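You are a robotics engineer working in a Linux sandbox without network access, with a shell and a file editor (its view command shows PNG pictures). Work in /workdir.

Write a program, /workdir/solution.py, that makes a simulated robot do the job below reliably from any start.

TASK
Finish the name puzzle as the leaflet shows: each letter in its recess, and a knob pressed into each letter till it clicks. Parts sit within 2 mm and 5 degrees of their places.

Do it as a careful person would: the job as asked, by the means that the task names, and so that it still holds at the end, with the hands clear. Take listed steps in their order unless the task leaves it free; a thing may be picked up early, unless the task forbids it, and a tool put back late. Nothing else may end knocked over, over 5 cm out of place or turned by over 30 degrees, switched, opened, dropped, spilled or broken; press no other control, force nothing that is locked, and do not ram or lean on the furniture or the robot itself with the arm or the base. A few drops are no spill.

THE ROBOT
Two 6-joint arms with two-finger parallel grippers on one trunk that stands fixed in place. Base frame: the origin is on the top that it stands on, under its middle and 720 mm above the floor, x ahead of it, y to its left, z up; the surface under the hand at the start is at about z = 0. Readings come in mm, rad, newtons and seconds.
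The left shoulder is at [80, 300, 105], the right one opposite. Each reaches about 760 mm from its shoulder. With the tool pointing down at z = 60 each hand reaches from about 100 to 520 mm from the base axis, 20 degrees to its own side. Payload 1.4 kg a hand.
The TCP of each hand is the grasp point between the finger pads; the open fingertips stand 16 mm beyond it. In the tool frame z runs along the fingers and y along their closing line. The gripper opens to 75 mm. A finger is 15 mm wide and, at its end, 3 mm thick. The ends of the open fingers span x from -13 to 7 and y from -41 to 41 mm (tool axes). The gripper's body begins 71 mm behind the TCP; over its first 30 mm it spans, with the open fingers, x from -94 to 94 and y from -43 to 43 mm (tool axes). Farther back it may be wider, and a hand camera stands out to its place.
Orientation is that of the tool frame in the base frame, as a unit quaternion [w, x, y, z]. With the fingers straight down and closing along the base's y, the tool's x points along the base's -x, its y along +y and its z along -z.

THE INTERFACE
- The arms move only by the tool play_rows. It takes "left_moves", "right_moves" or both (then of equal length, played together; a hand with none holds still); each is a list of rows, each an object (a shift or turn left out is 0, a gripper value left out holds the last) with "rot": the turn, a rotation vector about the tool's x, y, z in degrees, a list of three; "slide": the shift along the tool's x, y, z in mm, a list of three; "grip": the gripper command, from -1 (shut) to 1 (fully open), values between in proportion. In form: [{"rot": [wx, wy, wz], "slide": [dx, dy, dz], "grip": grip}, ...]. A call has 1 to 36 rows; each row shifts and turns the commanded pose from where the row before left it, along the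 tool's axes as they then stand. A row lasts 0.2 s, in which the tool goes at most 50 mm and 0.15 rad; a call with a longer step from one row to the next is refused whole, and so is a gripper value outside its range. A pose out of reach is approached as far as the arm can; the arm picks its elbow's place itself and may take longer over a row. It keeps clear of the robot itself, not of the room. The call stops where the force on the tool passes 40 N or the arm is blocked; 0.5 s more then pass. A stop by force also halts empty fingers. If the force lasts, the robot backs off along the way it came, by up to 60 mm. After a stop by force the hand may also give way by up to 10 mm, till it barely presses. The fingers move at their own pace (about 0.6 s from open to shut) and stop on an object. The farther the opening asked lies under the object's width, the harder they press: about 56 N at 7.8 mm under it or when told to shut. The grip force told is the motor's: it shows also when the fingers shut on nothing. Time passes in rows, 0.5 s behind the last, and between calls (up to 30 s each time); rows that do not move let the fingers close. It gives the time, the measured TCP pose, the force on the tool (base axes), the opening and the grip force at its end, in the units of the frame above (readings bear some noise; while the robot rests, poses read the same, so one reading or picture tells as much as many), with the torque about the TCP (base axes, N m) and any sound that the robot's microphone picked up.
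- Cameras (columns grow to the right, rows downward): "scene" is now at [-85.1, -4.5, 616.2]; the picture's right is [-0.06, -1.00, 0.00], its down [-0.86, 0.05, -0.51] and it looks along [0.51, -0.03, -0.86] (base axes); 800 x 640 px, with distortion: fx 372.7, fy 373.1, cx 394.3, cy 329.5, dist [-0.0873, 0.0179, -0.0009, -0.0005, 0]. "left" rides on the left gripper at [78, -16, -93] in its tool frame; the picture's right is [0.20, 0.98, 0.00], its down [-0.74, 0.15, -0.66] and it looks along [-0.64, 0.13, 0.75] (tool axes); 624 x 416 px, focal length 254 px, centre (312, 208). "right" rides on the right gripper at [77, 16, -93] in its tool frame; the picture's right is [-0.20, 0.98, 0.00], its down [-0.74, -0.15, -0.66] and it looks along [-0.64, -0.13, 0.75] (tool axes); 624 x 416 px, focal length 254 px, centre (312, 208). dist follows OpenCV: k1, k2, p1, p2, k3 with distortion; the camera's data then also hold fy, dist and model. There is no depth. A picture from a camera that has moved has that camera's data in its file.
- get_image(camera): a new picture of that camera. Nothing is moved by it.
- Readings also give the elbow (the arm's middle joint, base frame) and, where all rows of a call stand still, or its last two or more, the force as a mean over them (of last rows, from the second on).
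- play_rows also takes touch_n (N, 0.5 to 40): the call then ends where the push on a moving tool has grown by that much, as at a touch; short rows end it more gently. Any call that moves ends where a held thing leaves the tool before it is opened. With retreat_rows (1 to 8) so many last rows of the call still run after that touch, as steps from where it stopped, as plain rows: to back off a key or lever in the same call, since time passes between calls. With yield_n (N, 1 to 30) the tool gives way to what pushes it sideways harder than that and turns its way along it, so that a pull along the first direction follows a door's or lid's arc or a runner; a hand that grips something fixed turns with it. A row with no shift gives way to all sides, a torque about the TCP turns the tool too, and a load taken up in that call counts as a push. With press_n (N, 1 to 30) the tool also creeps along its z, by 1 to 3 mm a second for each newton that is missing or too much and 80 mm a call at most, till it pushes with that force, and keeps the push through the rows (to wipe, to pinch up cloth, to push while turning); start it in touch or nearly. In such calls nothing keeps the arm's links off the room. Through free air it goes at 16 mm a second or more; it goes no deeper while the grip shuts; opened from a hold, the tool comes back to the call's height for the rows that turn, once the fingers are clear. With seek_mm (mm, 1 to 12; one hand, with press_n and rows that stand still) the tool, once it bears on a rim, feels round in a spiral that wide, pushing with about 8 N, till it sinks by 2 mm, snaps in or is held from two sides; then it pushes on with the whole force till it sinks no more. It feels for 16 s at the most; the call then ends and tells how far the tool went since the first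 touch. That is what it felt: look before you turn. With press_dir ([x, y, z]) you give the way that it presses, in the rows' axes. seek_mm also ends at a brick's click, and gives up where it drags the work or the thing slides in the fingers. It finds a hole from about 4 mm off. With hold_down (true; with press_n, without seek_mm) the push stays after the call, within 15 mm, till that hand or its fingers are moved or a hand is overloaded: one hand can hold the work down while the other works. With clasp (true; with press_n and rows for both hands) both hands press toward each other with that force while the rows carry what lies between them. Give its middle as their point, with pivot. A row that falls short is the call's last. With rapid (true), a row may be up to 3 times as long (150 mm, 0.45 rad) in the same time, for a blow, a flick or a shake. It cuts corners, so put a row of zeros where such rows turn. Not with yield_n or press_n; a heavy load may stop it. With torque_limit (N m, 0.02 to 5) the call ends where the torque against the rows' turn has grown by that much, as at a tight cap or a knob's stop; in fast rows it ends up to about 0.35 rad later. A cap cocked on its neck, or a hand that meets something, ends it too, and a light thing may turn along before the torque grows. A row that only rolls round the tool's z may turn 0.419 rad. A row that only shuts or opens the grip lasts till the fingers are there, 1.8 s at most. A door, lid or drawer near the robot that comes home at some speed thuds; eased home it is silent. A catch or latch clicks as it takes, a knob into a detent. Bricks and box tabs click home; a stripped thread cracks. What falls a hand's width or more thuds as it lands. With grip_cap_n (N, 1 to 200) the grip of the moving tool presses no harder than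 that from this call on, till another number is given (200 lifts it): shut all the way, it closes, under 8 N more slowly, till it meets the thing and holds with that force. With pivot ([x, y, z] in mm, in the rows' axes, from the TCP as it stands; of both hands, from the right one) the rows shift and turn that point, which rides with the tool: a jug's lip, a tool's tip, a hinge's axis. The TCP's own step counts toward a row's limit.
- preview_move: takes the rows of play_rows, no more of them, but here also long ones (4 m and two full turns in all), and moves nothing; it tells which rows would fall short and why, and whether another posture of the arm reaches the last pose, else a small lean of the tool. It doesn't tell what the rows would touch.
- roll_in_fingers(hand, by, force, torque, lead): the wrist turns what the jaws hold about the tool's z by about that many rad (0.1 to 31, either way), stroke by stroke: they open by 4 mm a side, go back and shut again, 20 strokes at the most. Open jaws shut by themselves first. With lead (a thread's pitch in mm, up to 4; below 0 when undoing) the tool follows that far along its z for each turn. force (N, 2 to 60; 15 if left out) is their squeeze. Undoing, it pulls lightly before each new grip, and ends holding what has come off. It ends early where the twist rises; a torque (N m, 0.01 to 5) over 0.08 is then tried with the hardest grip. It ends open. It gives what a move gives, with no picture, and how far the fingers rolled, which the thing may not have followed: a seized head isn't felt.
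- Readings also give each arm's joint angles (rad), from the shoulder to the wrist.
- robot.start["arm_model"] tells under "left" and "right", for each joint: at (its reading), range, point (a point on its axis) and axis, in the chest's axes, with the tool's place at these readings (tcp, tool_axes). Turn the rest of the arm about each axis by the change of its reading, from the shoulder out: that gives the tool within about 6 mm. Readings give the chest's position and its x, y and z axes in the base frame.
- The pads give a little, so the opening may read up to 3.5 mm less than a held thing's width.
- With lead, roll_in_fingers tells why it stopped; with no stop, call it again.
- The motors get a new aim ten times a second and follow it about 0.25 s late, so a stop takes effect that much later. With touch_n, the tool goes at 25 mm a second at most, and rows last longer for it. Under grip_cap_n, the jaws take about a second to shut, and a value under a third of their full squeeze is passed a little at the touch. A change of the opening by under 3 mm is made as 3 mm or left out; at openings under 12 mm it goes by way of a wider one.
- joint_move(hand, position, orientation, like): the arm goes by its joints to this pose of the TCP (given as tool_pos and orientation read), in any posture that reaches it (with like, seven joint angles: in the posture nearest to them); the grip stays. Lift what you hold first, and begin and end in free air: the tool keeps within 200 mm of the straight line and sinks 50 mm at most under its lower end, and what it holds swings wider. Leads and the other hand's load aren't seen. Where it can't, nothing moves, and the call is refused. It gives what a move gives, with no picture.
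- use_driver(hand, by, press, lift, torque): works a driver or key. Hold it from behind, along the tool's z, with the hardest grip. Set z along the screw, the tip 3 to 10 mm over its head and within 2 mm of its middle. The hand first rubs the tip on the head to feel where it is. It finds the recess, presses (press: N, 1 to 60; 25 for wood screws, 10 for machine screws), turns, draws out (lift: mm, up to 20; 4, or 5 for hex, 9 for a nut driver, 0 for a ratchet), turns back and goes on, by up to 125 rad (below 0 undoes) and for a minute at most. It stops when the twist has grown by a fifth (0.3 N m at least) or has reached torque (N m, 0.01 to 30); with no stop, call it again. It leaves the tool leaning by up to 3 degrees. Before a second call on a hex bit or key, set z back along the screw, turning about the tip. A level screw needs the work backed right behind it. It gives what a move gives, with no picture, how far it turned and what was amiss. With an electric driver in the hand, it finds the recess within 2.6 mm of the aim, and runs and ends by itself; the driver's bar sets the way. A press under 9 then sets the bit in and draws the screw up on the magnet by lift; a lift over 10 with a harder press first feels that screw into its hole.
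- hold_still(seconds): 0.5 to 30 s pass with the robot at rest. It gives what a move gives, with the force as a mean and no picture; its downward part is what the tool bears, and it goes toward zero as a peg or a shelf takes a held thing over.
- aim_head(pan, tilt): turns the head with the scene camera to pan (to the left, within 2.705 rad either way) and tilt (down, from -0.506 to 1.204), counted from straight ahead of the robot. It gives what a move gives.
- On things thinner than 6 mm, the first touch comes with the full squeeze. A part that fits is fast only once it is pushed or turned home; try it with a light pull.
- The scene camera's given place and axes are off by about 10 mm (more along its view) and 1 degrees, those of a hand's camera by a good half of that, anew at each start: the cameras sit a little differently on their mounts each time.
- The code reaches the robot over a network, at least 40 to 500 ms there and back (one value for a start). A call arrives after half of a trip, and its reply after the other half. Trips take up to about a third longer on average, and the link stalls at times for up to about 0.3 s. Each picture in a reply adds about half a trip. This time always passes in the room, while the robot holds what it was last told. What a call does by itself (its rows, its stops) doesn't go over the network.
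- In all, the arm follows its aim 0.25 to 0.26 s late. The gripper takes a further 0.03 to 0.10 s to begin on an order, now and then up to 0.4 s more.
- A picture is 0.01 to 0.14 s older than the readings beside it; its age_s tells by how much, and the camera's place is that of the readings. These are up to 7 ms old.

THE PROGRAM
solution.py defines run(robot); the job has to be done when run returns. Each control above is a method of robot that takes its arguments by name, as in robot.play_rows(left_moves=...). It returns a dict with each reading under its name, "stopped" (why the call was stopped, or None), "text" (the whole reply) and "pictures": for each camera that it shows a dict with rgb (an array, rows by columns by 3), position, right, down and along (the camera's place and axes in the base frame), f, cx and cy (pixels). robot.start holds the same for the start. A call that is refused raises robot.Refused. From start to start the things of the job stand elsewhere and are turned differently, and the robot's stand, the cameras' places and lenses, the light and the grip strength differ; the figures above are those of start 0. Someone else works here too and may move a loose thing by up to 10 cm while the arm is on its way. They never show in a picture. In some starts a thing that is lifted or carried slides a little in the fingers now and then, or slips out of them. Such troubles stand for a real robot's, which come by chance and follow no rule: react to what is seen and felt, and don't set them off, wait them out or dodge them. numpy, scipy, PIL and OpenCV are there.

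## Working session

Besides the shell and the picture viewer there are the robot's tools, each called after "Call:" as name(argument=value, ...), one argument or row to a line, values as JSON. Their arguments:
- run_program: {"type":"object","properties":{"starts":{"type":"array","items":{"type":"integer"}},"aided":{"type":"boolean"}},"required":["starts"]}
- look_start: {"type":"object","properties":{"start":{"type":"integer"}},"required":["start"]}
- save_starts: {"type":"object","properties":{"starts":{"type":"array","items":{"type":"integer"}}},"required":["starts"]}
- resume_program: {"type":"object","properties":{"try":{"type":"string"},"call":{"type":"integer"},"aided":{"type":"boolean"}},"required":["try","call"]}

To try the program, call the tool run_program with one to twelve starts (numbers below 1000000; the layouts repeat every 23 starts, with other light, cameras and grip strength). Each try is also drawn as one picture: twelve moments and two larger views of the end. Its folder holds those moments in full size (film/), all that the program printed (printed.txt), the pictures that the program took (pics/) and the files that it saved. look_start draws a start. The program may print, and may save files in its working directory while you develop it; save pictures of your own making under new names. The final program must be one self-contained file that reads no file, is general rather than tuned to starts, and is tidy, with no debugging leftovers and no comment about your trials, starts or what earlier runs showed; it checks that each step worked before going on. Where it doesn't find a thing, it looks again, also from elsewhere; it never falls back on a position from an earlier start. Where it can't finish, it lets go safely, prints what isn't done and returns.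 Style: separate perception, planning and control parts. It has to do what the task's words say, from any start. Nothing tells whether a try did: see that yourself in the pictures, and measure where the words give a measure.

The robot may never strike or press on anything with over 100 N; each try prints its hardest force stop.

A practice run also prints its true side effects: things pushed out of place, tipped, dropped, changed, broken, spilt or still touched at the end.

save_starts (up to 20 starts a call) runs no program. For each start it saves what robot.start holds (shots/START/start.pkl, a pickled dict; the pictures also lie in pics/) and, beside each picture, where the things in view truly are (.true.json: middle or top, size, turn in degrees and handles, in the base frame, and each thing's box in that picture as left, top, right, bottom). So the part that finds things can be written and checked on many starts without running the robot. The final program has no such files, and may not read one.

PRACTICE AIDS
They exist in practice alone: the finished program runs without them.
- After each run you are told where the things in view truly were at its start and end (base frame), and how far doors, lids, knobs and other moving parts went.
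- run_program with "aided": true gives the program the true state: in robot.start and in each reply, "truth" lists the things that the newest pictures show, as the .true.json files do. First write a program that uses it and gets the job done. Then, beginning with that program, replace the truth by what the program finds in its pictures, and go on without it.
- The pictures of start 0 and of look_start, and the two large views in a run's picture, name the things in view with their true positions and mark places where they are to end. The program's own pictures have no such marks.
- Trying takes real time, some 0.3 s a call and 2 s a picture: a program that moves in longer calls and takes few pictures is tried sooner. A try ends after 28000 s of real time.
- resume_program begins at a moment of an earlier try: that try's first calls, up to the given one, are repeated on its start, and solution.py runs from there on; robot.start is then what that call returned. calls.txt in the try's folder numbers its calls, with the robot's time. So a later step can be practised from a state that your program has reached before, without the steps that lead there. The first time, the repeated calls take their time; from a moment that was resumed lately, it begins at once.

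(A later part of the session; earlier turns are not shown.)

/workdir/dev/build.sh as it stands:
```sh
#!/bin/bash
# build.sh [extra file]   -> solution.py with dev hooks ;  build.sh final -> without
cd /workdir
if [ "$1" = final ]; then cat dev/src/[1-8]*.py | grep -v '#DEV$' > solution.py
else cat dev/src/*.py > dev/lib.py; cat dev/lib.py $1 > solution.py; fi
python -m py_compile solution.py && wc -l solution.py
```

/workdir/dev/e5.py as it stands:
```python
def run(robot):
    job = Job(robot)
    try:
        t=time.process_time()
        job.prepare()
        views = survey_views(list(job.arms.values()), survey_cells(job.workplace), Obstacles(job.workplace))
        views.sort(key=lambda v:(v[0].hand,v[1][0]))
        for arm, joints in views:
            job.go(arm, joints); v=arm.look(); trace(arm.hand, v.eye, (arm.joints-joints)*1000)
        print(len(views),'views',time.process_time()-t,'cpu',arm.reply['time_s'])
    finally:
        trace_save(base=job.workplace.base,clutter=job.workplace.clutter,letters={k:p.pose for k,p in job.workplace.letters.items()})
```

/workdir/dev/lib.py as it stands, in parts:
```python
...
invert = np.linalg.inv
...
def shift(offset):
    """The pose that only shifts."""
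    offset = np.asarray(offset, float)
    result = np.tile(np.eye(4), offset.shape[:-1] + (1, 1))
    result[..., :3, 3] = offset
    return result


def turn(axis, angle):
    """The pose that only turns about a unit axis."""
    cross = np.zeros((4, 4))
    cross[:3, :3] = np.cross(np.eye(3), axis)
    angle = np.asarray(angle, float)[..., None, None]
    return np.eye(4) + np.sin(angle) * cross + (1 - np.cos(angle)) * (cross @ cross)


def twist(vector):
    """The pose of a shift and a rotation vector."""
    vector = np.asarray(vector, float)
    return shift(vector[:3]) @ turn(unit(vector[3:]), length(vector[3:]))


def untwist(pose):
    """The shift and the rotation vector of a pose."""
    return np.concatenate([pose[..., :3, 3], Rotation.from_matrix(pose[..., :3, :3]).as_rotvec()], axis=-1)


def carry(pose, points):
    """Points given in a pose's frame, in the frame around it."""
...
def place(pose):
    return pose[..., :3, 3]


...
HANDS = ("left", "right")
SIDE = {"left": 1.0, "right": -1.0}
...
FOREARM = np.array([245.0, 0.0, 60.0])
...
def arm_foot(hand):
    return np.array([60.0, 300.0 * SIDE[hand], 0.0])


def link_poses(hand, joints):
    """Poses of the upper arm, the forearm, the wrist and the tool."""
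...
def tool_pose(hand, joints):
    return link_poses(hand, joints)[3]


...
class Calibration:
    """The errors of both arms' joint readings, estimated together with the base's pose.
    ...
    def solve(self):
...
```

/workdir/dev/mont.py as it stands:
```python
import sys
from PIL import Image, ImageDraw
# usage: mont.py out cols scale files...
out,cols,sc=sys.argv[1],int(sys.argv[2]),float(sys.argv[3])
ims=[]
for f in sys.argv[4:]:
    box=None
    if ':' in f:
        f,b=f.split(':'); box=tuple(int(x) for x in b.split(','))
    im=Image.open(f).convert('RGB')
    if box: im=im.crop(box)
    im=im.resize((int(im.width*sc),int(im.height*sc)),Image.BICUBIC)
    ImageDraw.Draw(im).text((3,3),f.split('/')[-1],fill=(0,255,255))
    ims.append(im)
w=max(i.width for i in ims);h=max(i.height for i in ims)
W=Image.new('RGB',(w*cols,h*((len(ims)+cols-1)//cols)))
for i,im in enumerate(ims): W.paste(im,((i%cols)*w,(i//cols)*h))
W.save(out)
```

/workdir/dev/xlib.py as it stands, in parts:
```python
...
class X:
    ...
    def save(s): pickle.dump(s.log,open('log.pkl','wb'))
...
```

Call:
run_program(
  starts=[0,12],
)

```text
start 0: the program ran to its end; ended at 186 s after 66 calls; force stops 0; side effects: none; picture: runs/010_start0/film.png
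truly, at the start (base frame, mm): puzzle letter middle [239.0, -318.0, 14.0], turned -107.0 degrees; puzzle letter middle [197.0, -224.0, 14.0], turned 6.0 degrees; puzzle letter middle [204.0, 209.0, 14.0], turned 36.0 degrees; puzzle letter middle [158.0, -395.0, 14.0], turned 92.0 degrees; puzzle letter middle [331.0, 252.0, 14.0], turned 111.0 degrees; puzzle knob middle [377.0, 301.0, 12.0], turned 41.0 degrees; puzzle knob middle [199.0, 86.0, 12.0], turned -168.0 degrees; puzzle knob middle [306.0, 399.0, 6.0], turned -95.0 degrees; puzzle knob middle [353.0, -477.0, 6.0], turned -57.0 degrees; puzzle knob middle [369.0, -272.0, 12.0], turned -109.0 degrees; name puzzle base middle [295.0, -50.0, 12.0], turned -90.0 degrees; project board middle [275.0, -50.0, 8.0], turned -90.0 degrees; yellow t-shirt middle [140.0, 540.0, 32.0], its own corners (two of the hem, then the upper outer ends) [[144.0, 461.0, 1.0], [141.0, 533.0, 1.0], [244.0, 579.0, 1.0], [65.0, 479.0, 1.0]], the middle of its top edge [165.0, 634.0, 2.0], 21% lying open; leaflet middle [502.0, 41.0, 273.0], turned -89.0 degrees; dish of teal paint middle [710.0, 340.0, 148.0], turned 90.0 degrees; round gift tag middle [715.0, -288.0, 154.0], turned 90.0 degrees
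truly, at the end (base frame, mm): puzzle letter middle [239.0, -318.0, 14.0], turned -107.0 degrees; puzzle letter middle [197.0, -224.0, 14.0], turned 6.0 degrees; puzzle letter middle [204.0, 209.0, 14.0], turned 36.0 degrees; puzzle letter middle [158.0, -395.0, 14.0], turned 92.0 degrees; puzzle letter middle [331.0, 252.0, 14.0], turned 111.0 degrees; puzzle knob middle [377.0, 301.0, 12.0], turned 41.0 degrees; puzzle knob middle [199.0, 86.0, 12.0], turned -168.0 degrees; puzzle knob middle [306.0, 399.0, 6.0], turned -95.0 degrees; project board middle [275.0, -50.0, 8.0], turned -90.0 degrees; name puzzle base middle [295.0, -50.0, 12.0], turned -90.0 degrees; yellow t-shirt middle [140.0, 540.0, 32.0], its own corners (two of the hem, then the upper outer ends) [[144.0, 461.0, 1.0], [141.0, 533.0, 1.0], [244.0, 579.0, 1.0], [65.0, 479.0, 1.0]], the middle of its top edge [165.0, 634.0, 2.0], 21% lying open; leaflet middle [502.0, 41.0, 273.0], turned -89.0 degrees
13 views 10.067763376 cpu 185.9

start 12: the program ran to its end; ended at 214 s after 67 calls; force stops 0; side effects: none; picture: runs/010_start12/film.png
truly, at the start (base frame, mm): puzzle letter middle [154.0, 88.0, 13.0], turned 63.0 degrees; puzzle letter middle [172.0, -123.0, 14.0], turned 73.0 degrees; puzzle letter middle [196.0, 437.0, 14.0], turned 129.0 degrees; puzzle letter middle [145.0, -4.0, 12.0], turned -117.0 degrees; puzzle letter middle [336.0, 525.0, 14.0], turned 174.0 degrees; puzzle knob middle [355.0, 617.0, 12.0], turned -66.0 degrees; puzzle knob middle [260.0, 636.0, 12.0], turned 9.0 degrees; puzzle knob middle [256.0, 532.0, 12.0], turned -113.0 degrees; puzzle knob middle [375.0, -79.0, 12.0], turned 69.0 degrees; puzzle knob middle [297.0,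 -191.0, 6.0], turned -32.0 degrees; yellow t-shirt middle [140.0, 840.0, 32.0], its own corners (two of the hem, then the upper outer ends) [[144.0, 761.0, 1.0], [141.0, 833.0, 1.0], [244.0, 879.0, 1.0], [65.0, 779.0, 1.0]], the middle of its top edge [165.0, 934.0, 2.0], 21% lying open; project board middle [275.0, 250.0, 8.0], turned -90.0 degrees; name puzzle base middle [295.0, 250.0, 12.0], turned -90.0 degrees; badge shell middle [725.0, -280.0, 143.0], turned 90.0 degrees; badge shell middle [725.0, -355.0, 143.0], turned 90.0 degrees; badge shell middle [725.0, -430.0, 143.0], turned 90.0 degrees
truly, at the end (base frame, mm): puzzle letter middle [154.0, 88.0, 13.0], turned 63.0 degrees; puzzle letter middle [172.0, -123.0, 14.0], turned 73.0 degrees; puzzle letter middle [196.0, 437.0, 14.0], turned 129.0 degrees; puzzle letter middle [145.0, -4.0, 12.0], turned -117.0 degrees; puzzle letter middle [336.0, 525.0, 14.0], turned 174.0 degrees; puzzle knob middle [355.0, 617.0, 12.0], turned -66.0 degrees; puzzle knob middle [260.0, 636.0, 12.0], turned 9.0 degrees; puzzle knob middle [375.0, -79.0, 12.0], turned 69.0 degrees; puzzle knob middle [297.0, -191.0, 6.0], turned -32.0 degrees; yellow t-shirt middle [140.0, 840.0, 32.0], its own corners (two of the hem, then the upper outer ends) [[144.0, 761.0, 1.0], [141.0, 833.0, 1.0], [244.0, 879.0, 1.0], [65.0, 779.0, 1.0]], the middle of its top edge [165.0, 934.0, 2.0], 21% lying open; name puzzle base middle [295.0, 250.0, 12.0], turned -90.0 degrees; project board middle [275.0, 250.0, 8.0], turned -90.0 degrees
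11 views 11.567516548 cpu 213.5
```

```bash
cd /workdir; cat runs/010_start12/trace.txt; head -32 runs/010_start0/trace.txt | tail -16; cat > dev/dump.py <<'E'
import pickle,sys,os
from PIL import Image
for d in sys.argv[1:]:
    L=pickle.load(open(d+'/log.pkl','rb'))['views']; os.makedirs(d+'/v',exist_ok=True)
    for i,l in enumerate(L): Image.fromarray(l['picture']['rgb']).save(f"{d}/v/{i:03d}.png")
    print(len(L))
E
python dev/dump.py runs/010_start0 runs/010_start12; python dev/mont.py dev/m1.png 4 0.7 runs/010_start0/v/000.png:0,100,800,516 runs/010_start0/v/0{15..25}.png
```

```text
[1] mount [-2.87 -4.1  -6.14  0.63 -0.05 -0.49]
[2] base 1.00 245 [13.33  5.36 -4.69  0.71  0.07 -2.06]
[3] base 1.00 232 [11.73  1.99 -3.76  0.38  0.57 -2.05]
[4] base 1.00 233 [ 9.04 -0.87 -5.29  0.81  0.57 -1.89]
[5] base 1.00 201 [12.37  0.45 -5.82  1.14  0.01 -2.06]
[6] base 0.99 278 [12.48  2.58 -3.36  1.2   0.27 -2.24]
[7] base 1.00 192 [10.12 -0.75 -6.53  1.    1.38 -1.63]
[8] base 1.00 235 [13.87  2.66 -4.74 -0.5   0.46 -2.  ]
[8] calibrated [295.52 249.67  18.  ] -89.74 
 [[ 0.46  0.28 -0.96  1.06  0.18  1.94]
 [-0.1  -0.15  0.22 -0.04 -0.23  0.02]
 [-0.04 -0.01  0.01 -0.05  0.04 -0.01]
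 [ 0.11 -0.14 -2.11 -0.    0.   -0.  ]]
[8] mount [ 0.45  1.12 -7.64 -0.16 -0.08 -0.23]
[9] base 1.00 231 [-2.67  1.82  0.41 -1.1   0.84 -1.01]
[10] base 1.00 246 [-2.49  4.48  0.81 -1.19  0.8  -1.38]
[11] base 1.00 274 [-3.13  0.98 -1.57 -1.19  1.27 -1.13]
[12] base 1.00 259 [-0.6   2.63  2.95 -1.05  0.9  -1.43]
[13] base 1.00 235 [-3.46  0.47  1.02 -1.54  1.55 -1.01]
[14] base 1.00 212 [-4.04  1.43  3.61 -1.06  1.57 -1.22]
[15] base 1.00 163 [-4.69  2.41  2.55 -0.98  1.47 -1.15]
[15] calibrated [295.51 249.59  18.  ] -89.77 
 [[ 0.24 -0.17  0.4   0.35 -1.03  1.16]
 [ 0.16  0.89  0.45  0.06 -0.21 -0.02]
 [-0.09  0.    0.02  0.06  0.   -0.02]
 [-0.76  0.32 -1.5   0.   -0.   -0.  ]]
[15] H [154.49  87.88   2.13] 62.21
[15] A [ 167.44 -124.9     4.33] 72.22
[15] E [147.38  -6.89  -2.5 ] -119.09
[16] left [306.03 112.45 237.39] [ 3.15  2.22  1.88 -4.16  2.52 -6.05]
[17] left [154.07 -33.73 214.22] [-0.97  2.83 -0.3  -3.76  0.8  -1.31]
[18] left [231.14 -80.93 246.05] [ 1.04 10.49 -2.71  1.12 -2.19 -0.49]
[19] left [178.1   -8.46 253.24] [ 2.4   2.95 -3.39 -3.83 -3.05  0.6 ]
[20] left [210.05 266.4  222.26] [ -7.71   6.17   1.66 -11.99  -1.46   7.39]
[21] left [150.31 509.87 218.65] [-2.98  5.18 -1.85 -0.23  0.35  6.34]
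[22] left [132.28 577.63 204.44] [-1.84  5.    3.54 -0.13  0.17 -2.08]
[23] left [200.62 412.91 228.19] [-7.6   4.74 -3.53 -0.67  2.66  7.95]
[24] left [165.24 558.68 224.79] [-3.84 -2.65  2.83 -2.51 -1.32  1.4 ]
[25] left [363.71 619.98 191.53] [-2.87  7.68  6.72 -1.92 -1.03  5.29]
[26] right [ 241.2  -233.5   228.25] [-1.58  9.14  0.84 -4.06 -2.76 -0.56]
[11] base 1.00 220 [ -1.43 -15.52  -9.98  -2.41   0.03  -0.28]
[12] base 0.99 228 [ -1.88 -16.26  -6.71  -2.75  -0.02   0.08]
[13] base 1.00 245 [ -3.51 -13.24  -9.06  -2.21   0.28  -0.17]
[14] base 1.00 197 [-7.95 -9.9  -8.19 -2.16  0.82  0.07]
[15] base 0.99 246 [ -5.71  -8.38 -12.84  -1.91   0.95   0.24]
[15] calibrated [305.15 -48.63  18.  ] -89.77 
 [[ 0.01  0.19 -0.88 -0.69  1.73 -0.06]
 [ 0.11  0.68  0.59 -0.07 -0.27 -0.08]
 [-0.07  0.03  0.   -0.01  0.01 -0.01]
 [ 0.32 -0.78 -2.45  0.   -0.    0.  ]]
[15] H [ 247.7  -319.03    4.32] -107.18
[15] Z [217.22 212.47   4.65] -145.10
[15] L [342.04 254.77   4.12] 110.48
[16] left [203.95 173.73 198.13] [-4.19  3.45  3.62 -4.38  2.99 -2.65]
[17] left [310.62 171.1  261.97] [ 0.02  1.98  1.69 -2.65 -6.67  4.39]
[18] left [199.25 148.76 216.05] [-1.98  8.14  1.21  0.36  5.32 -0.29]
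28
26
```

View /workdir/dev/m1.png

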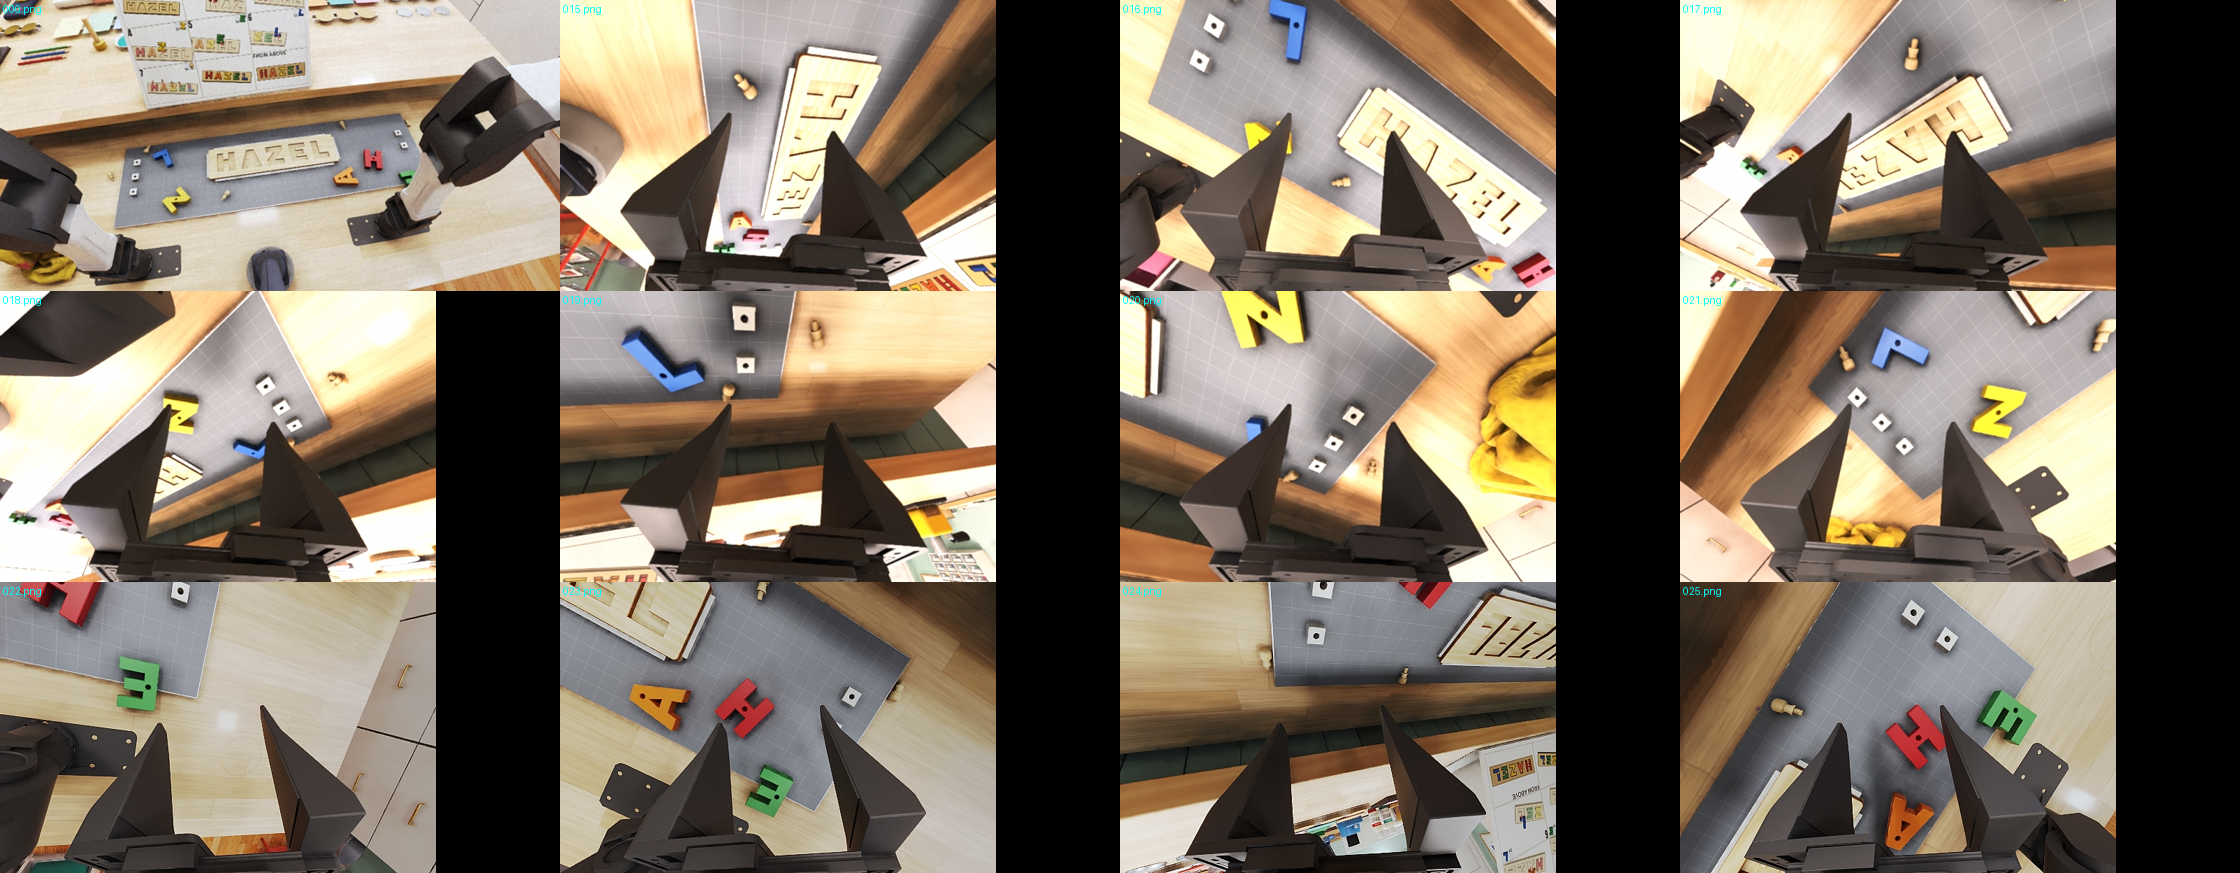

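```bash
cd /workdir; sed -i 's/trace_save(base=/trace_save(sightings=job.calibration.sightings,values=job.calibration.values,rough=job.calibration.rough_base,base=/' dev/e5.py; dev/build.sh dev/e5.py
```

```text
1193 solution.py
```

Call:
run_program(
  starts=[3,6,9,11,14,15,19,21],
)

```text
start 3: the program ran to its end; ended at 189 s after 68 calls; force stops 0; side effects: none; picture: runs/011_start3/film.png
truly, at the start (base frame, mm): puzzle letter middle [338.0, -138.0, 14.0], turned -54.0 degrees; puzzle letter middle [191.0, -267.0, 14.0], turned 130.0 degrees; puzzle letter middle [160.0, 567.0, 14.0], turned 77.0 degrees; puzzle letter middle [186.0, -169.0, 14.0], turned -52.0 degrees; puzzle letter middle [344.0, 467.0, 14.0], turned -7.0 degrees; puzzle knob middle [353.0, 346.0, 12.0], turned -159.0 degrees; puzzle knob middle [209.0, 412.0, 12.0], turned 58.0 degrees; puzzle knob middle [337.0, -281.0, 6.0], turned -82.0 degrees; puzzle knob middle [389.0, -247.0, 12.0], turned 2.0 degrees; name puzzle base middle [295.0, 150.0, 12.0], turned -90.0 degrees; project board middle [275.0, 150.0, 8.0], turned -90.0 degrees; leaflet middle [539.0, 237.0, 273.0], turned -92.0 degrees; round gift tag middle [715.0, -232.0, 154.0], turned 90.0 degrees; badge shell middle [725.0, -380.0, 143.0], turned 90.0 degrees; gift tag rack middle [715.0, -160.0, 147.0], turned 90.0 degrees; round gift tag middle [715.0, -160.0, 154.0], turned 90.0 degrees
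truly, at the end (base frame, mm): puzzle letter middle [338.0, -138.0, 14.0], turned -54.0 degrees; puzzle letter middle [191.0, -267.0, 14.0], turned 130.0 degrees; puzzle letter middle [160.0, 567.0, 14.0], turned 77.0 degrees; puzzle letter middle [186.0, -169.0, 14.0], turned -52.0 degrees; puzzle letter middle [344.0, 467.0, 14.0], turned -7.0 degrees; puzzle knob middle [353.0, 346.0, 12.0], turned -159.0 degrees; puzzle knob middle [209.0, 412.0, 12.0], turned 58.0 degrees; puzzle knob middle [337.0, -281.0, 6.0], turned -82.0 degrees; puzzle knob middle [389.0, -247.0, 12.0], turned 2.0 degrees; yellow t-shirt middle [140.0, 740.0, 32.0], its own corners (two of the hem, then the upper outer ends) [[144.0, 661.0, 1.0], [141.0, 733.0, 1.0], [244.0, 779.0, 1.0], [65.0, 679.0, 1.0]], the middle of its top edge [165.0, 834.0, 2.0], 21% lying open; name puzzle base middle [295.0, 150.0, 12.0], turned -90.0 degrees; project board middle [275.0, 150.0, 8.0], turned -90.0 degrees; gift tag rack middle [715.0, -160.0, 147.0], turned 90.0 degrees; round gift tag middle [715.0, -160.0, 154.0], turned 90.0 degrees; round gift tag middle [715.0, -232.0, 154.0], turned 90.0 degrees; round gift tag middle [715.0, -88.0, 154.0], turned 90.0 degrees
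12 views 13.144093981000001 cpu 188.4

start 6: the program ran to its end; ended at 212 s after 69 calls; force stops 0; side effects: none; picture: runs/011_start6/film.png
truly, at the start (base frame, mm): puzzle letter middle [164.0, -117.0, 14.0], turned -128.0 degrees; puzzle letter middle [176.0, -245.0, 14.0], turned 103.0 degrees; puzzle letter middle [149.0, 590.0, 11.0], turned 179.0 degrees; puzzle letter middle [372.0, -219.0, 14.0], turned 31.0 degrees; puzzle letter middle [347.0, 467.0, 14.0], turned 18.0 degrees; puzzle knob middle [335.0, 525.0, 22.0], turned -90.0 degrees; puzzle knob middle [255.0, 616.0, 6.0], turned 90.0 degrees; puzzle knob middle [295.0, -167.0, 12.0], turned -77.0 degrees; puzzle knob middle [241.0, -103.0, 12.0], turned -4.0 degrees; yellow t-shirt middle [140.0, 740.0, 32.0], its own corners (two of the hem, then the upper outer ends) [[144.0, 661.0, 1.0], [141.0, 733.0, 1.0], [244.0, 779.0, 1.0], [65.0, 679.0, 1.0]], the middle of its top edge [165.0, 834.0, 2.0], 21% lying open; round gift tag middle [715.0, -232.0, 154.0], turned 90.0 degrees; badge shell middle [725.0, -380.0, 143.0], turned 90.0 degrees; gift tag rack middle [715.0, -160.0, 147.0], turned 90.0 degrees; round gift tag middle [715.0, -160.0, 154.0], turned 90.0 degrees
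truly, at the end (base frame, mm): puzzle letter middle [164.0, -117.0, 14.0], turned -128.0 degrees; puzzle letter middle [176.0, -245.0, 14.0], turned 103.0 degrees; puzzle letter middle [149.0, 590.0, 11.0], turned 179.0 degrees; puzzle letter middle [347.0, 467.0, 14.0], turned 18.0 degrees; puzzle knob middle [335.0, 525.0, 22.0], turned -90.0 degrees; puzzle knob middle [255.0, 616.0, 6.0], turned 90.0 degrees; puzzle knob middle [118.0, 351.0, 6.0], turned 159.0 degrees; puzzle knob middle [295.0, -167.0, 12.0], turned -77.0 degrees; puzzle knob middle [241.0, -103.0, 12.0], turned -4.0 degrees; name puzzle base middle [295.0, 150.0, 12.0], turned -90.0 degrees; project board middle [275.0, 150.0, 8.0], turned -90.0 degrees; leaflet middle [537.0, 130.0, 273.0], turned -87.0 degrees; yellow t-shirt middle [140.0, 740.0, 32.0], its own corners (two of the hem, then the upper outer ends) [[144.0, 661.0, 1.0], [141.0, 733.0, 1.0], [244.0, 779.0, 1.0], [65.0, 679.0, 1.0]], the middle of its top edge [165.0, 834.0, 2.0], 21% lying open; round gift tag middle [715.0, -88.0, 154.0], turned 90.0 degrees; gift tag rack middle [715.0, -160.0, 147.0], turned 90.0 degrees; round gift tag middle [715.0, -160.0, 154.0], turned 90.0 degrees
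12 views 14.414304338 cpu 211.3

start 9: the program crashed; ended at 130 s after 41 calls; force stops 0; side effects: none; picture: runs/011_start9/film.png
truly, at the start (base frame, mm): puzzle letter middle [271.0, -79.0, 14.0], turned 149.0 degrees; puzzle letter middle [145.0, -1.0, 12.0], turned -23.0 degrees; puzzle letter middle [197.0, 443.0, 14.0], turned 51.0 degrees; puzzle letter middle [371.0, -230.0, 14.0], turned 142.0 degrees; puzzle letter middle [335.0, 400.0, 14.0], turned 170.0 degrees; puzzle knob middle [384.0, 335.0, 12.0], turned 4.0 degrees; puzzle knob middle [206.0, 356.0, 12.0], turned 159.0 degrees; puzzle knob middle [155.0, 358.0, 11.0], turned 178.0 degrees; puzzle knob middle [305.0, -287.0, 6.0], turned -66.0 degrees; puzzle knob middle [215.0, -84.0, 12.0], turned 99.0 degrees; yellow t-shirt middle [140.0, 740.0, 32.0], its own corners (two of the hem, then the upper outer ends) [[144.0, 661.0, 1.0], [141.0, 733.0, 1.0], [244.0, 779.0, 1.0], [65.0, 679.0, 1.0]], the middle of its top edge [165.0, 834.0, 2.0], 21% lying open; round gift tag middle [715.0, -232.0, 154.0], turned 90.0 degrees; badge shell middle [725.0, -380.0, 143.0], turned 90.0 degrees; gift tag rack middle [715.0, -160.0, 147.0], turned 90.0 degrees; project board middle [275.0, 150.0, 8.0], turned -90.0 degrees; round gift tag middle [715.0, -160.0, 154.0], turned 90.0 degrees
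truly, at the end (base frame, mm): puzzle letter middle [271.0, -79.0, 14.0], turned 149.0 degrees; puzzle letter middle [145.0, -1.0, 12.0], turned -23.0 degrees; puzzle letter middle [371.0, -230.0, 14.0], turned 142.0 degrees; puzzle letter middle [335.0, 400.0, 14.0], turned 170.0 degrees; puzzle knob middle [384.0, 335.0, 12.0], turned 4.0 degrees; puzzle knob middle [206.0, 356.0, 12.0], turned 159.0 degrees; puzzle knob middle [155.0, 358.0, 11.0], turned 178.0 degrees; puzzle knob middle [305.0, -287.0, 6.0], turned -66.0 degrees; puzzle knob middle [215.0, -84.0, 12.0], turned 99.0 degrees; yellow t-shirt middle [140.0, 740.0, 32.0], its own corners (two of the hem, then the upper outer ends) [[144.0, 661.0, 1.0], [141.0, 733.0, 1.0], [244.0, 779.0, 1.0], [65.0, 679.0, 1.0]], the middle of its top edge [165.0, 834.0, 2.0], 21% lying open
Traceback (most recent call last):
  File "solution.py", line 1190, in run
    job.go(arm, joints); v=arm.look(); trace(arm.hand, v.eye, (arm.joints-joints)*1000)
    ~~~~~~^^^^^^^^^^^^^
  File "solution.py", line 1126, in go
    arm.travel(joints, Obstacles(self.workplace, without), margin)
    ~~~~~~~~~~^^^^^^^^^^^^^^^^^^^^^^^^^^^^^^^^^^^^^^^^^^^^^^^^^^^^
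  File "solution.py", line 1060, in travel
    raise Setback(f"no free path for the {self.hand} arm")
<run_path>.Setback: no free path for the left arm

start 11: the program ran to its end; ended at 202 s after 65 calls; force stops 0; side effects: none; picture: runs/011_start11/film.png
truly, at the start (base frame, mm): puzzle letter middle [329.0, -357.0, 14.0], turned -120.0 degrees; puzzle letter middle [190.0, -249.0, 14.0], turned 74.0 degrees; puzzle letter middle [211.0, 195.0, 14.0], turned -35.0 degrees; puzzle letter middle [151.0, -333.0, 13.0], turned 2.0 degrees; puzzle letter middle [366.0, 216.0, 14.0], turned 127.0 degrees; puzzle knob middle [340.0, 275.0, 12.0], turned 72.0 degrees; puzzle knob middle [245.0, 290.0, 12.0], turned -65.0 degrees; puzzle knob middle [142.0, 189.0, 8.0], turned 152.0 degrees; puzzle knob middle [187.0, -397.0, 12.0], turned -117.0 degrees; puzzle knob middle [178.0, -465.0, 12.0], turned -95.0 degrees; yellow t-shirt middle [140.0, 540.0, 32.0], its own corners (two of the hem, then the upper outer ends) [[144.0, 461.0, 1.0], [141.0, 533.0, 1.0], [244.0, 579.0, 1.0], [65.0, 479.0, 1.0]], the middle of its top edge [165.0, 634.0, 2.0], 21% lying open; name puzzle base middle [295.0, -50.0, 12.0], turned -90.0 degrees; project board middle [275.0, -50.0, 8.0], turned -90.0 degrees; leaflet middle [523.0, 1.0, 273.0], turned -89.0 degrees; dish of teal paint middle [710.0, 340.0, 148.0], turned 90.0 degrees; foam dauber middle [700.0, 430.0, 190.0], turned 90.0 degrees
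truly, at the end (base frame, mm): puzzle letter middle [190.0, -249.0, 14.0], turned 73.0 degrees; puzzle letter middle [281.0, 215.0, 14.0], turned -32.0 degrees; puzzle letter middle [366.0, 216.0, 14.0], turned 127.0 degrees; puzzle knob middle [340.0, 275.0, 12.0], turned 72.0 degrees; puzzle knob middle [245.0, 290.0, 12.0], turned -65.0 degrees; puzzle knob middle [142.0, 189.0, 8.0], turned 152.0 degrees; puzzle knob middle [178.0, -465.0, 12.0], turned -94.0 degrees; name puzzle base middle [295.0, -50.0, 12.0], turned -90.0 degrees; project board middle [275.0, -50.0, 8.0], turned -90.0 degrees; leaflet middle [523.0, 1.0, 273.0], turned -89.0 degrees; yellow t-shirt middle [140.0, 540.0, 32.0], its own corners (two of the hem, then the upper outer ends) [[144.0, 461.0, 1.0], [141.0, 533.0, 1.0], [244.0, 579.0, 1.0], [65.0, 479.0, 1.0]], the middle of its top edge [165.0, 634.0, 2.0], 21% lying open
11 views 10.15315048 cpu 201.8

start 14: the program ran to its end; ended at 221 s after 71 calls; force stops 0; side effects: none; picture: runs/011_start14/film.png
truly, at the start (base frame, mm): puzzle letter middle [302.0, -183.0, 14.0], turned 113.0 degrees; puzzle letter middle [142.0, -142.0, 11.0], turned 157.0 degrees; puzzle letter middle [146.0, 230.0, 12.0], turned 70.0 degrees; puzzle letter middle [220.0, -263.0, 14.0], turned 158.0 degrees; puzzle letter middle [341.0, 341.0, 14.0], turned -148.0 degrees; puzzle knob middle [359.0, 398.0, 12.0], turned -76.0 degrees; puzzle knob middle [201.0, 449.0, 12.0], turned 130.0 degrees; puzzle knob middle [225.0, 315.0, 12.0], turned 101.0 degrees; puzzle knob middle [195.0, -350.0, 12.0], turned -88.0 degrees; puzzle knob middle [148.0, -232.0, 6.0], turned -156.0 degrees; name puzzle base middle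 [295.0, 50.0, 12.0], turned -90.0 degrees; project board middle [275.0, 50.0, 8.0], turned -90.0 degrees; leaflet middle [531.0, 60.0, 273.0], turned -88.0 degrees; yellow t-shirt middle [140.0, 640.0, 32.0], its own corners (two of the hem, then the upper outer ends) [[144.0, 561.0, 1.0], [141.0, 633.0, 1.0], [244.0, 679.0, 1.0], [65.0, 579.0, 1.0]], the middle of its top edge [165.0, 734.0, 2.0], 21% lying open; gift tag rack middle [715.0, -260.0, 147.0], turned 90.0 degrees; round gift tag middle [715.0, -260.0, 154.0], turned 90.0 degrees
truly, at the end (base frame, mm): puzzle letter middle [302.0, -183.0, 14.0], turned 113.0 degrees; puzzle letter middle [142.0, -142.0, 11.0], turned 157.0 degrees; puzzle letter middle [146.0, 230.0, 12.0], turned 70.0 degrees; puzzle letter middle [220.0, -263.0, 14.0], turned 158.0 degrees; puzzle letter middle [341.0, 341.0, 14.0], turned -148.0 degrees; puzzle knob middle [359.0, 398.0, 12.0], turned -76.0 degrees; puzzle knob middle [201.0, 449.0, 12.0], turned 130.0 degrees; puzzle knob middle [225.0, 315.0, 12.0], turned 101.0 degrees; puzzle knob middle [148.0, -232.0, 6.0], turned -156.0 degrees; project board middle [275.0, 50.0, 8.0], turned -90.0 degrees; name puzzle base middle [295.0, 50.0, 12.0], turned -90.0 degrees; yellow t-shirt middle [140.0, 640.0, 32.0], its own corners (two of the hem, then the upper outer ends) [[144.0, 561.0, 1.0], [141.0, 633.0, 1.0], [244.0, 679.0, 1.0], [65.0, 579.0, 1.0]], the middle of its top edge [165.0, 734.0, 2.0], 21% lying open; leaflet middle [531.0, 60.0, 273.0], turned -88.0 degrees
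12 views 12.552794331000001 cpu 220.9

start 15: the program ran to its end; ended at 205 s after 70 calls; force stops 0; side effects: none; picture: runs/011_start15/film.png
truly, at the start (base frame, mm): puzzle letter middle [217.0, -478.0, 12.0], turned -48.0 degrees; puzzle letter middle [180.0, -242.0, 14.0], turned 54.0 degrees; puzzle letter middle [296.0, 388.0, 11.0], turned 177.0 degrees; puzzle letter middle [343.0, -362.0, 14.0], turned 74.0 degrees; puzzle letter middle [335.0, 200.0, 14.0], turned 170.0 degrees; puzzle knob middle [337.0, 268.0, 12.0], turned -86.0 degrees; puzzle knob middle [113.0, 101.0, 6.0], turned 23.0 degrees; puzzle knob middle [204.0, 119.0, 12.0], turned 151.0 degrees; puzzle knob middle [374.0, -190.0, 12.0], turned -77.0 degrees; name puzzle base middle [295.0, -50.0, 12.0], turned -90.0 degrees; project board middle [275.0, -50.0, 8.0], turned -90.0 degrees; leaflet middle [512.0, -105.0, 273.0], turned -93.0 degrees; yellow t-shirt middle [140.0, 540.0, 32.0], its own corners (two of the hem, then the upper outer ends) [[144.0, 461.0, 1.0], [141.0, 533.0, 1.0], [244.0, 579.0, 1.0], [65.0, 479.0, 1.0]], the middle of its top edge [165.0, 634.0, 2.0], 21% lying open; filled resin mould middle [700.0, 230.0, 146.0], turned 90.0 degrees; dish of teal paint middle [710.0, 340.0, 148.0], turned 90.0 degrees; foam dauber middle [700.0, 430.0, 190.0], turned 90.0 degrees
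truly, at the end (base frame, mm): puzzle letter middle [217.0, -478.0, 12.0], turned -48.0 degrees; puzzle letter middle [180.0, -242.0, 14.0], turned 54.0 degrees; puzzle letter middle [296.0, 388.0, 11.0], turned 177.0 degrees; puzzle letter middle [343.0, -362.0, 14.0], turned 74.0 degrees; puzzle letter middle [335.0, 200.0, 14.0], turned 170.0 degrees; puzzle knob middle [337.0, 268.0, 12.0], turned -86.0 degrees; puzzle knob middle [113.0, 101.0, 6.0], turned 23.0 degrees; puzzle knob middle [204.0, 119.0, 12.0], turned 151.0 degrees; puzzle knob middle [374.0, -190.0, 12.0], turned -77.0 degrees; puzzle knob middle [175.0, -418.0, 12.0], turned -67.0 degrees; name puzzle base middle [295.0, -50.0, 12.0], turned -90.0 degrees; project board middle [275.0, -50.0, 8.0], turned -90.0 degrees; leaflet middle [512.0, -105.0, 273.0], turned -93.0 degrees; yellow t-shirt middle [140.0, 540.0, 32.0], its own corners (two of the hem, then the upper outer ends) [[144.0, 461.0, 1.0], [141.0, 533.0, 1.0], [244.0, 579.0, 1.0], [65.0, 479.0, 1.0]], the middle of its top edge [165.0, 634.0, 2.0], 21% lying open; craft mat middle [760.0, 50.0, 141.0], turned 90.0 degrees; filled resin mould middle [700.0, 230.0, 146.0], turned 90.0 degrees
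13 views 9.556769112 cpu 204.9

start 19: the program ran to its end; ended at 216 s after 66 calls; force stops 0; side effects: none; picture: runs/011_start19/film.png
truly, at the start (base frame, mm): puzzle letter middle [255.0, -477.0, 12.0], turned 15.0 degrees; puzzle letter middle [173.0, -281.0, 14.0], turned -166.0 degrees; puzzle letter middle [133.0, 117.0, 11.0], turned -102.0 degrees; puzzle letter middle [364.0, 256.0, 14.0], turned 176.0 degrees; puzzle knob middle [371.0, 16.0, 12.0], turned -51.0 degrees; puzzle knob middle [173.0, 243.0, 12.0], turned -176.0 degrees; puzzle knob middle [224.0, 413.0, 6.0], turned 79.0 degrees; puzzle knob middle [307.0, -378.0, 12.0], turned 138.0 degrees; puzzle knob middle [379.0, -106.0, 12.0], turned -30.0 degrees; name puzzle base middle [295.0, -50.0, 12.0], turned -90.0 degrees; project board middle [275.0, -50.0, 8.0], turned -90.0 degrees; leaflet middle [539.0, -104.0, 273.0], turned -87.0 degrees; yellow t-shirt middle [140.0, 540.0, 32.0], its own corners (two of the hem, then the upper outer ends) [[144.0, 461.0, 1.0], [141.0, 533.0, 1.0], [244.0, 579.0, 1.0], [65.0, 479.0, 1.0]], the middle of its top edge [165.0, 634.0, 2.0], 21% lying open; filled resin mould middle [700.0, 230.0, 146.0], turned 90.0 degrees; dish of teal paint middle [710.0, 340.0, 148.0], turned 90.0 degrees; foam dauber middle [700.0, 430.0, 190.0], turned 90.0 degrees
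truly, at the end (base frame, mm): puzzle letter middle [255.0, -477.0, 12.0], turned 15.0 degrees; puzzle letter middle [173.0, -281.0, 14.0], turned -166.0 degrees; puzzle letter middle [133.0, 117.0, 11.0], turned -102.0 degrees; puzzle letter middle [157.0, -398.0, 14.0], turned 176.0 degrees; puzzle letter middle [364.0, 256.0, 14.0], turned 176.0 degrees; puzzle knob middle [173.0, 243.0, 12.0], turned -176.0 degrees; puzzle knob middle [224.0, 413.0, 6.0], turned 79.0 degrees; puzzle knob middle [307.0, -378.0, 12.0], turned 138.0 degrees; puzzle knob middle [379.0, -106.0, 12.0], turned -30.0 degrees; name puzzle base middle [295.0, -50.0, 12.0], turned -90.0 degrees; project board middle [275.0, -50.0, 8.0], turned -90.0 degrees; yellow t-shirt middle [140.0, 540.0, 32.0], its own corners (two of the hem, then the upper outer ends) [[144.0, 461.0, 1.0], [141.0, 533.0, 1.0], [244.0, 579.0, 1.0], [65.0, 479.0, 1.0]], the middle of its top edge [165.0, 634.0, 2.0], 21% lying open; leaflet middle [539.0, -104.0, 273.0], turned -87.0 degrees
12 views 12.185293704000001 cpu 215.1

start 21: the program ran to its end; ended at 243 s after 67 calls; force stops 0; side effects: none; picture: runs/011_start21/film.png
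truly, at the start (base frame, mm): puzzle letter middle [341.0, -73.0, 14.0], turned -144.0 degrees; puzzle letter middle [150.0, 12.0, 13.0], turned -55.0 degrees; puzzle letter middle [146.0, 480.0, 12.0], turned 136.0 degrees; puzzle letter middle [325.0, -156.0, 14.0], turned 6.0 degrees; puzzle letter middle [367.0, 391.0, 14.0], turned 45.0 degrees; puzzle knob middle [370.0, 515.0, 12.0], turned 19.0 degrees; puzzle knob middle [177.0, 601.0, 6.0], turned -91.0 degrees; puzzle knob middle [259.0, 599.0, 6.0], turned -104.0 degrees; puzzle knob middle [157.0, -140.0, 11.0], turned 166.0 degrees; puzzle knob middle [199.0, -193.0, 12.0], turned 144.0 degrees; yellow t-shirt middle [140.0, 740.0, 32.0], its own corners (two of the hem, then the upper outer ends) [[144.0, 661.0, 1.0], [141.0, 733.0, 1.0], [244.0, 779.0, 1.0], [65.0, 679.0, 1.0]], the middle of its top edge [165.0, 834.0, 2.0], 21% lying open; round gift tag middle [715.0, -232.0, 154.0], turned 90.0 degrees; gift tag rack middle [715.0, -160.0, 147.0], turned 90.0 degrees; round gift tag middle [715.0, -160.0, 154.0], turned 90.0 degrees
truly, at the end (base frame, mm): puzzle letter middle [341.0, -73.0, 14.0], turned -144.0 degrees; puzzle letter middle [150.0, 12.0, 13.0], turned -55.0 degrees; puzzle letter middle [146.0, 480.0, 12.0], turned 136.0 degrees; puzzle letter middle [325.0, -156.0, 14.0], turned 6.0 degrees; puzzle letter middle [367.0, 391.0, 14.0], turned 45.0 degrees; puzzle knob middle [370.0, 515.0, 12.0], turned 19.0 degrees; puzzle knob middle [177.0, 601.0, 6.0], turned -91.0 degrees; puzzle knob middle [157.0, -140.0, 11.0], turned 166.0 degrees; puzzle knob middle [199.0, -193.0, 12.0], turned 144.0 degrees; yellow t-shirt middle [140.0, 740.0, 32.0], its own corners (two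 of the hem, then the upper outer ends) [[144.0, 661.0, 1.0], [141.0, 733.0, 1.0], [244.0, 779.0, 1.0], [65.0, 679.0, 1.0]], the middle of its top edge [165.0, 834.0, 2.0], 21% lying open; name puzzle base middle [295.0, 150.0, 12.0], turned -90.0 degrees; project board middle [275.0, 150.0, 8.0], turned -90.0 degrees; leaflet middle [529.0, 153.0, 273.0], turned -88.0 degrees; gift tag rack middle [715.0, -160.0, 147.0], turned 90.0 degrees; round gift tag middle [715.0, -160.0, 154.0], turned 90.0 degrees; round gift tag middle [715.0, -88.0, 154.0], turned 90.0 degrees
11 views 14.015050967999999 cpu 242.4
```

```bash
cd /workdir; cat > dev/c3.py <<'E'
import sys; sys.path.insert(0,'/workdir/dev')
from lib import *
import glob
S=[]
for d in sorted(glob.glob('runs/011*')):
    L=pickle.load(open(d+'/log.pkl','rb')); b=place(L['base']); yb=round(b[1]/50)*50; print(d,b-[295,yb,18],[len(v) for v in L['sightings'].values()])
    B=shift([295,yb,18])@turn(Z,-np.pi/2)
    for h in HANDS: S.append((h,B,*map(np.array,zip(*L['sightings'][h]))))
def torque(h,q):
    u,f,w,t=link_poses(h,q); j=carry(f,FOREARM)
    P=[place(u)*[0,0,0]+arm_foot(h),place(u),place(f),j,place(w),place(w)]; A=[u[:,:3,2]*0+Z,u[:,:3,1],u[:,:3,1],u[:,:3,1],w[:,:3,0],-t[:,:3,2]]
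    ms=[((P[1]+P[2])/2,1.3,1),((P[2]+P[3])/2,0.9,2),((P[3]+P[4])/2,0.45,3),(P[4],0.35,4),(carry(t,[-40,0,-95]),0.7,5)]
    return np.stack([sum((np.cross(p-P[i],[0,0,-9.81*m])*A[i]).sum(1) for p,m,k in ms if k>=i) for i in range(6)],1)/1000
def res(s,x):
    h,B,q,tr,tools,W=s; x=x.reshape(-1,6); tq=torque(h,q); m=np.array([SIDE[h],1,1,1,SIDE[h],SIDE[h]])
    dq=x[0]+x[1]*(q-Calibration.MIDDLE)+x[2]*tr+x[4]*tq+x[5]*np.tanh(tq/.05)
    G=shift(x[6,:3]*[1,SIDE[h],1])@tool_pose(h,q+dq)@twist(x[3])
    return (W@untwist(invert(B@tools)@G)[...,None]).ravel()
N=42; Js=[];Rs=[]
for s in S:
    x=np.zeros(N); 
    for it in range(2):
        r=res(s,x); J=np.array([(res(s,x+1e-6*e)-r)/1e-6 for e in np.eye(N)]).T
        if it==0: x[:6]=np.linalg.lstsq(J[:,:6],-r,rcond=None)[0]
    Js.append(J); Rs.append(r-J@x)
def sg(off,gain,play,tool,sag,step,foot): return np.r_[np.repeat([off,gain,play],6),[tool]*3,[tool*.003]*3,np.repeat([sag,step],6),[foot]*3,0,0,0]
def evid(sh,own,show=False):
    H=np.eye(N);b=np.zeros(N);c=0;ld=0
    for J,r in zip(Js,Rs):
        C=np.eye(len(r))+(J*own)@(J*own).T; Ci=invert(C); A=J*sh; H+=A.T@Ci@A; b+=A.T@Ci@r; c+=r@Ci@r; ld+=np.linalg.slogdet(C)[1]
    x=np.linalg.solve(H,b)
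    if show:
        k=np.full(N,57.3); k[18:21]=1;k[36:]=1; print((-x*sh*k).reshape(-1,6)); print('sd',(np.sqrt(np.diag(invert(H)))*sh*k).reshape(-1,6)[[0,1,4]])
    return round(c-b@x),round(c-b@x+ld+np.linalg.slogdet(H)[1])
print(sum(map(len,Rs)))
Z0=sg(0,0,0,0,0,0,0)
print('now',evid(Z0,sg(.035,.012,.002,2,0,0,0)))
for own in [(.02,0,0,0,0,0,0),(.02,0,0,1,0,0,0),(.02,.004,0,1,0,0,0),(.02,.008,0,1,0,0,0),(.02,0,0,1,.002,0,0),(.02,.004,0,1,.001,0,0),(.02,.004,.001,1,0,0,0),(.02,.004,0,1,0,.002,0),(.02,.004,0,1,0,0,1.5)]:
    print(own,[evid(sg(*sh),sg(*own)) for sh in [(.01,0,.003,3,0,0,0),(.01,.01,.003,3,0,0,0),(.01,0,.003,3,.005,0,0),(.01,0,.003,3,.005,.003,0),(.01,.01,.003,3,.005,.003,0),(.01,.01,.003,3,.005,.003,3)]])
evid(sg(.01,.01,.003,3,0,0,0),sg(.02,.006,0,1,0,0,0),True)
evid(sg(.01,.01,.003,3,.005,.003,0),sg(.02,.006,0,1,0,0,0),True)
E
python dev/c3.py
```

```text
runs/011_start11 [-12.18   1.93   0.  ] [7, 7]
runs/011_start14 [-8.86  2.91  0.  ] [7, 7]
runs/011_start15 [-0.13 -6.53  0.  ] [7, 7]
runs/011_start19 [-2.35  0.6   0.  ] [7, 7]
runs/011_start21 [ 8.47 -0.56  0.  ] [7, 7]
runs/011_start3 [5.15 5.99 0.  ] [7, 7]
runs/011_start6 [-2.58 -2.65  0.  ] [7, 7]
runs/011_start9 [5.87 3.64 0.  ] [7, 7]
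672
now (778, 1921)
(0.02, 0, 0, 0, 0, 0, 0) [(2007, 2585), (1876, 2482), (1960, 2553), (1904, 2506), (1740, 2363), (1671, 2305)]
(0.02, 0, 0, 1, 0, 0, 0) [(1456, 2144), (1358, 2073), (1380, 2082), (1336, 2046), (1215, 1946), (1185, 1927)]
(0.02, 0.004, 0, 1, 0, 0, 0) [(1168, 1960), (1097, 1910), (1102, 1907), (1045, 1857), (981, 1810), (953, 1792)]
(0.02, 0.008, 0, 1, 0, 0, 0) [(1059, 1934), (1014, 1907), (994, 1881), (930, 1824), (902, 1809), (875, 1792)]
(0.02, 0, 0, 1, 0.002, 0, 0) [(1297, 2042), (1178, 1948), (1249, 2006), (1203, 1967), (1057, 1841), (1031, 1826)]
(0.02, 0.004, 0, 1, 0.001, 0, 0) [(1134, 1943), (1069, 1898), (1081, 1901), (1025, 1852), (957, 1801), (929, 1784)]
(0.02, 0.004, 0.001, 1, 0, 0, 0) [(1100, 1924), (1033, 1878), (1044, 1880), (987, 1829), (926, 1785), (903, 1773)]
(0.02, 0.004, 0, 1, 0, 0.002, 0) [(1062, 1876), (989, 1824), (1031, 1857), (1000, 1831), (937, 1785), (911, 1770)]
(0.02, 0.004, 0, 1, 0, 0, 1.5) [(857, 1681), (785, 1629), (806, 1641), (768, 1611), (703, 1562), (682, 1550)]
[[ 0.28  0.3  -0.46  0.98 -0.35 -0.05]
 [ 0.06  0.66  0.49 -0.4  -0.46 -0.06]
 [-0.11  0.02  0.06  0.04  0.06 -0.04]
 [ 0.71 -0.22 -2.28  0.04 -0.01  0.04]
 [-0.   -0.   -0.   -0.   -0.   -0.  ]
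 [-0.   -0.   -0.   -0.   -0.   -0.  ]
 [-0.   -0.   -0.   -0.   -0.   -0.  ]]
sd [[0.26 0.26 0.27 0.28 0.26 0.41]
 [0.11 0.12 0.11 0.18 0.14 0.09]
 [0.   0.   0.   0.   0.   0.  ]]
[[ 0.31 -0.46  0.04  0.72 -0.36 -0.05]
 [ 0.01 -0.26  0.7   0.12  0.21 -0.04]
 [-0.11  0.02  0.06  0.03  0.06 -0.04]
 [ 0.64 -0.24 -2.5   0.04 -0.03  0.05]
 [-0.    0.16 -0.11  0.01 -0.2  -0.01]
 [-0.   -0.12  0.    0.27  0.29 -0.05]
 [-0.   -0.   -0.   -0.   -0.   -0.  ]]
sd [[0.26 0.38 0.42 0.28 0.26 0.41]
 [0.11 0.38 0.12 0.21 0.24 0.09]
 [0.29 0.05 0.08 0.14 0.28 0.29]]
```

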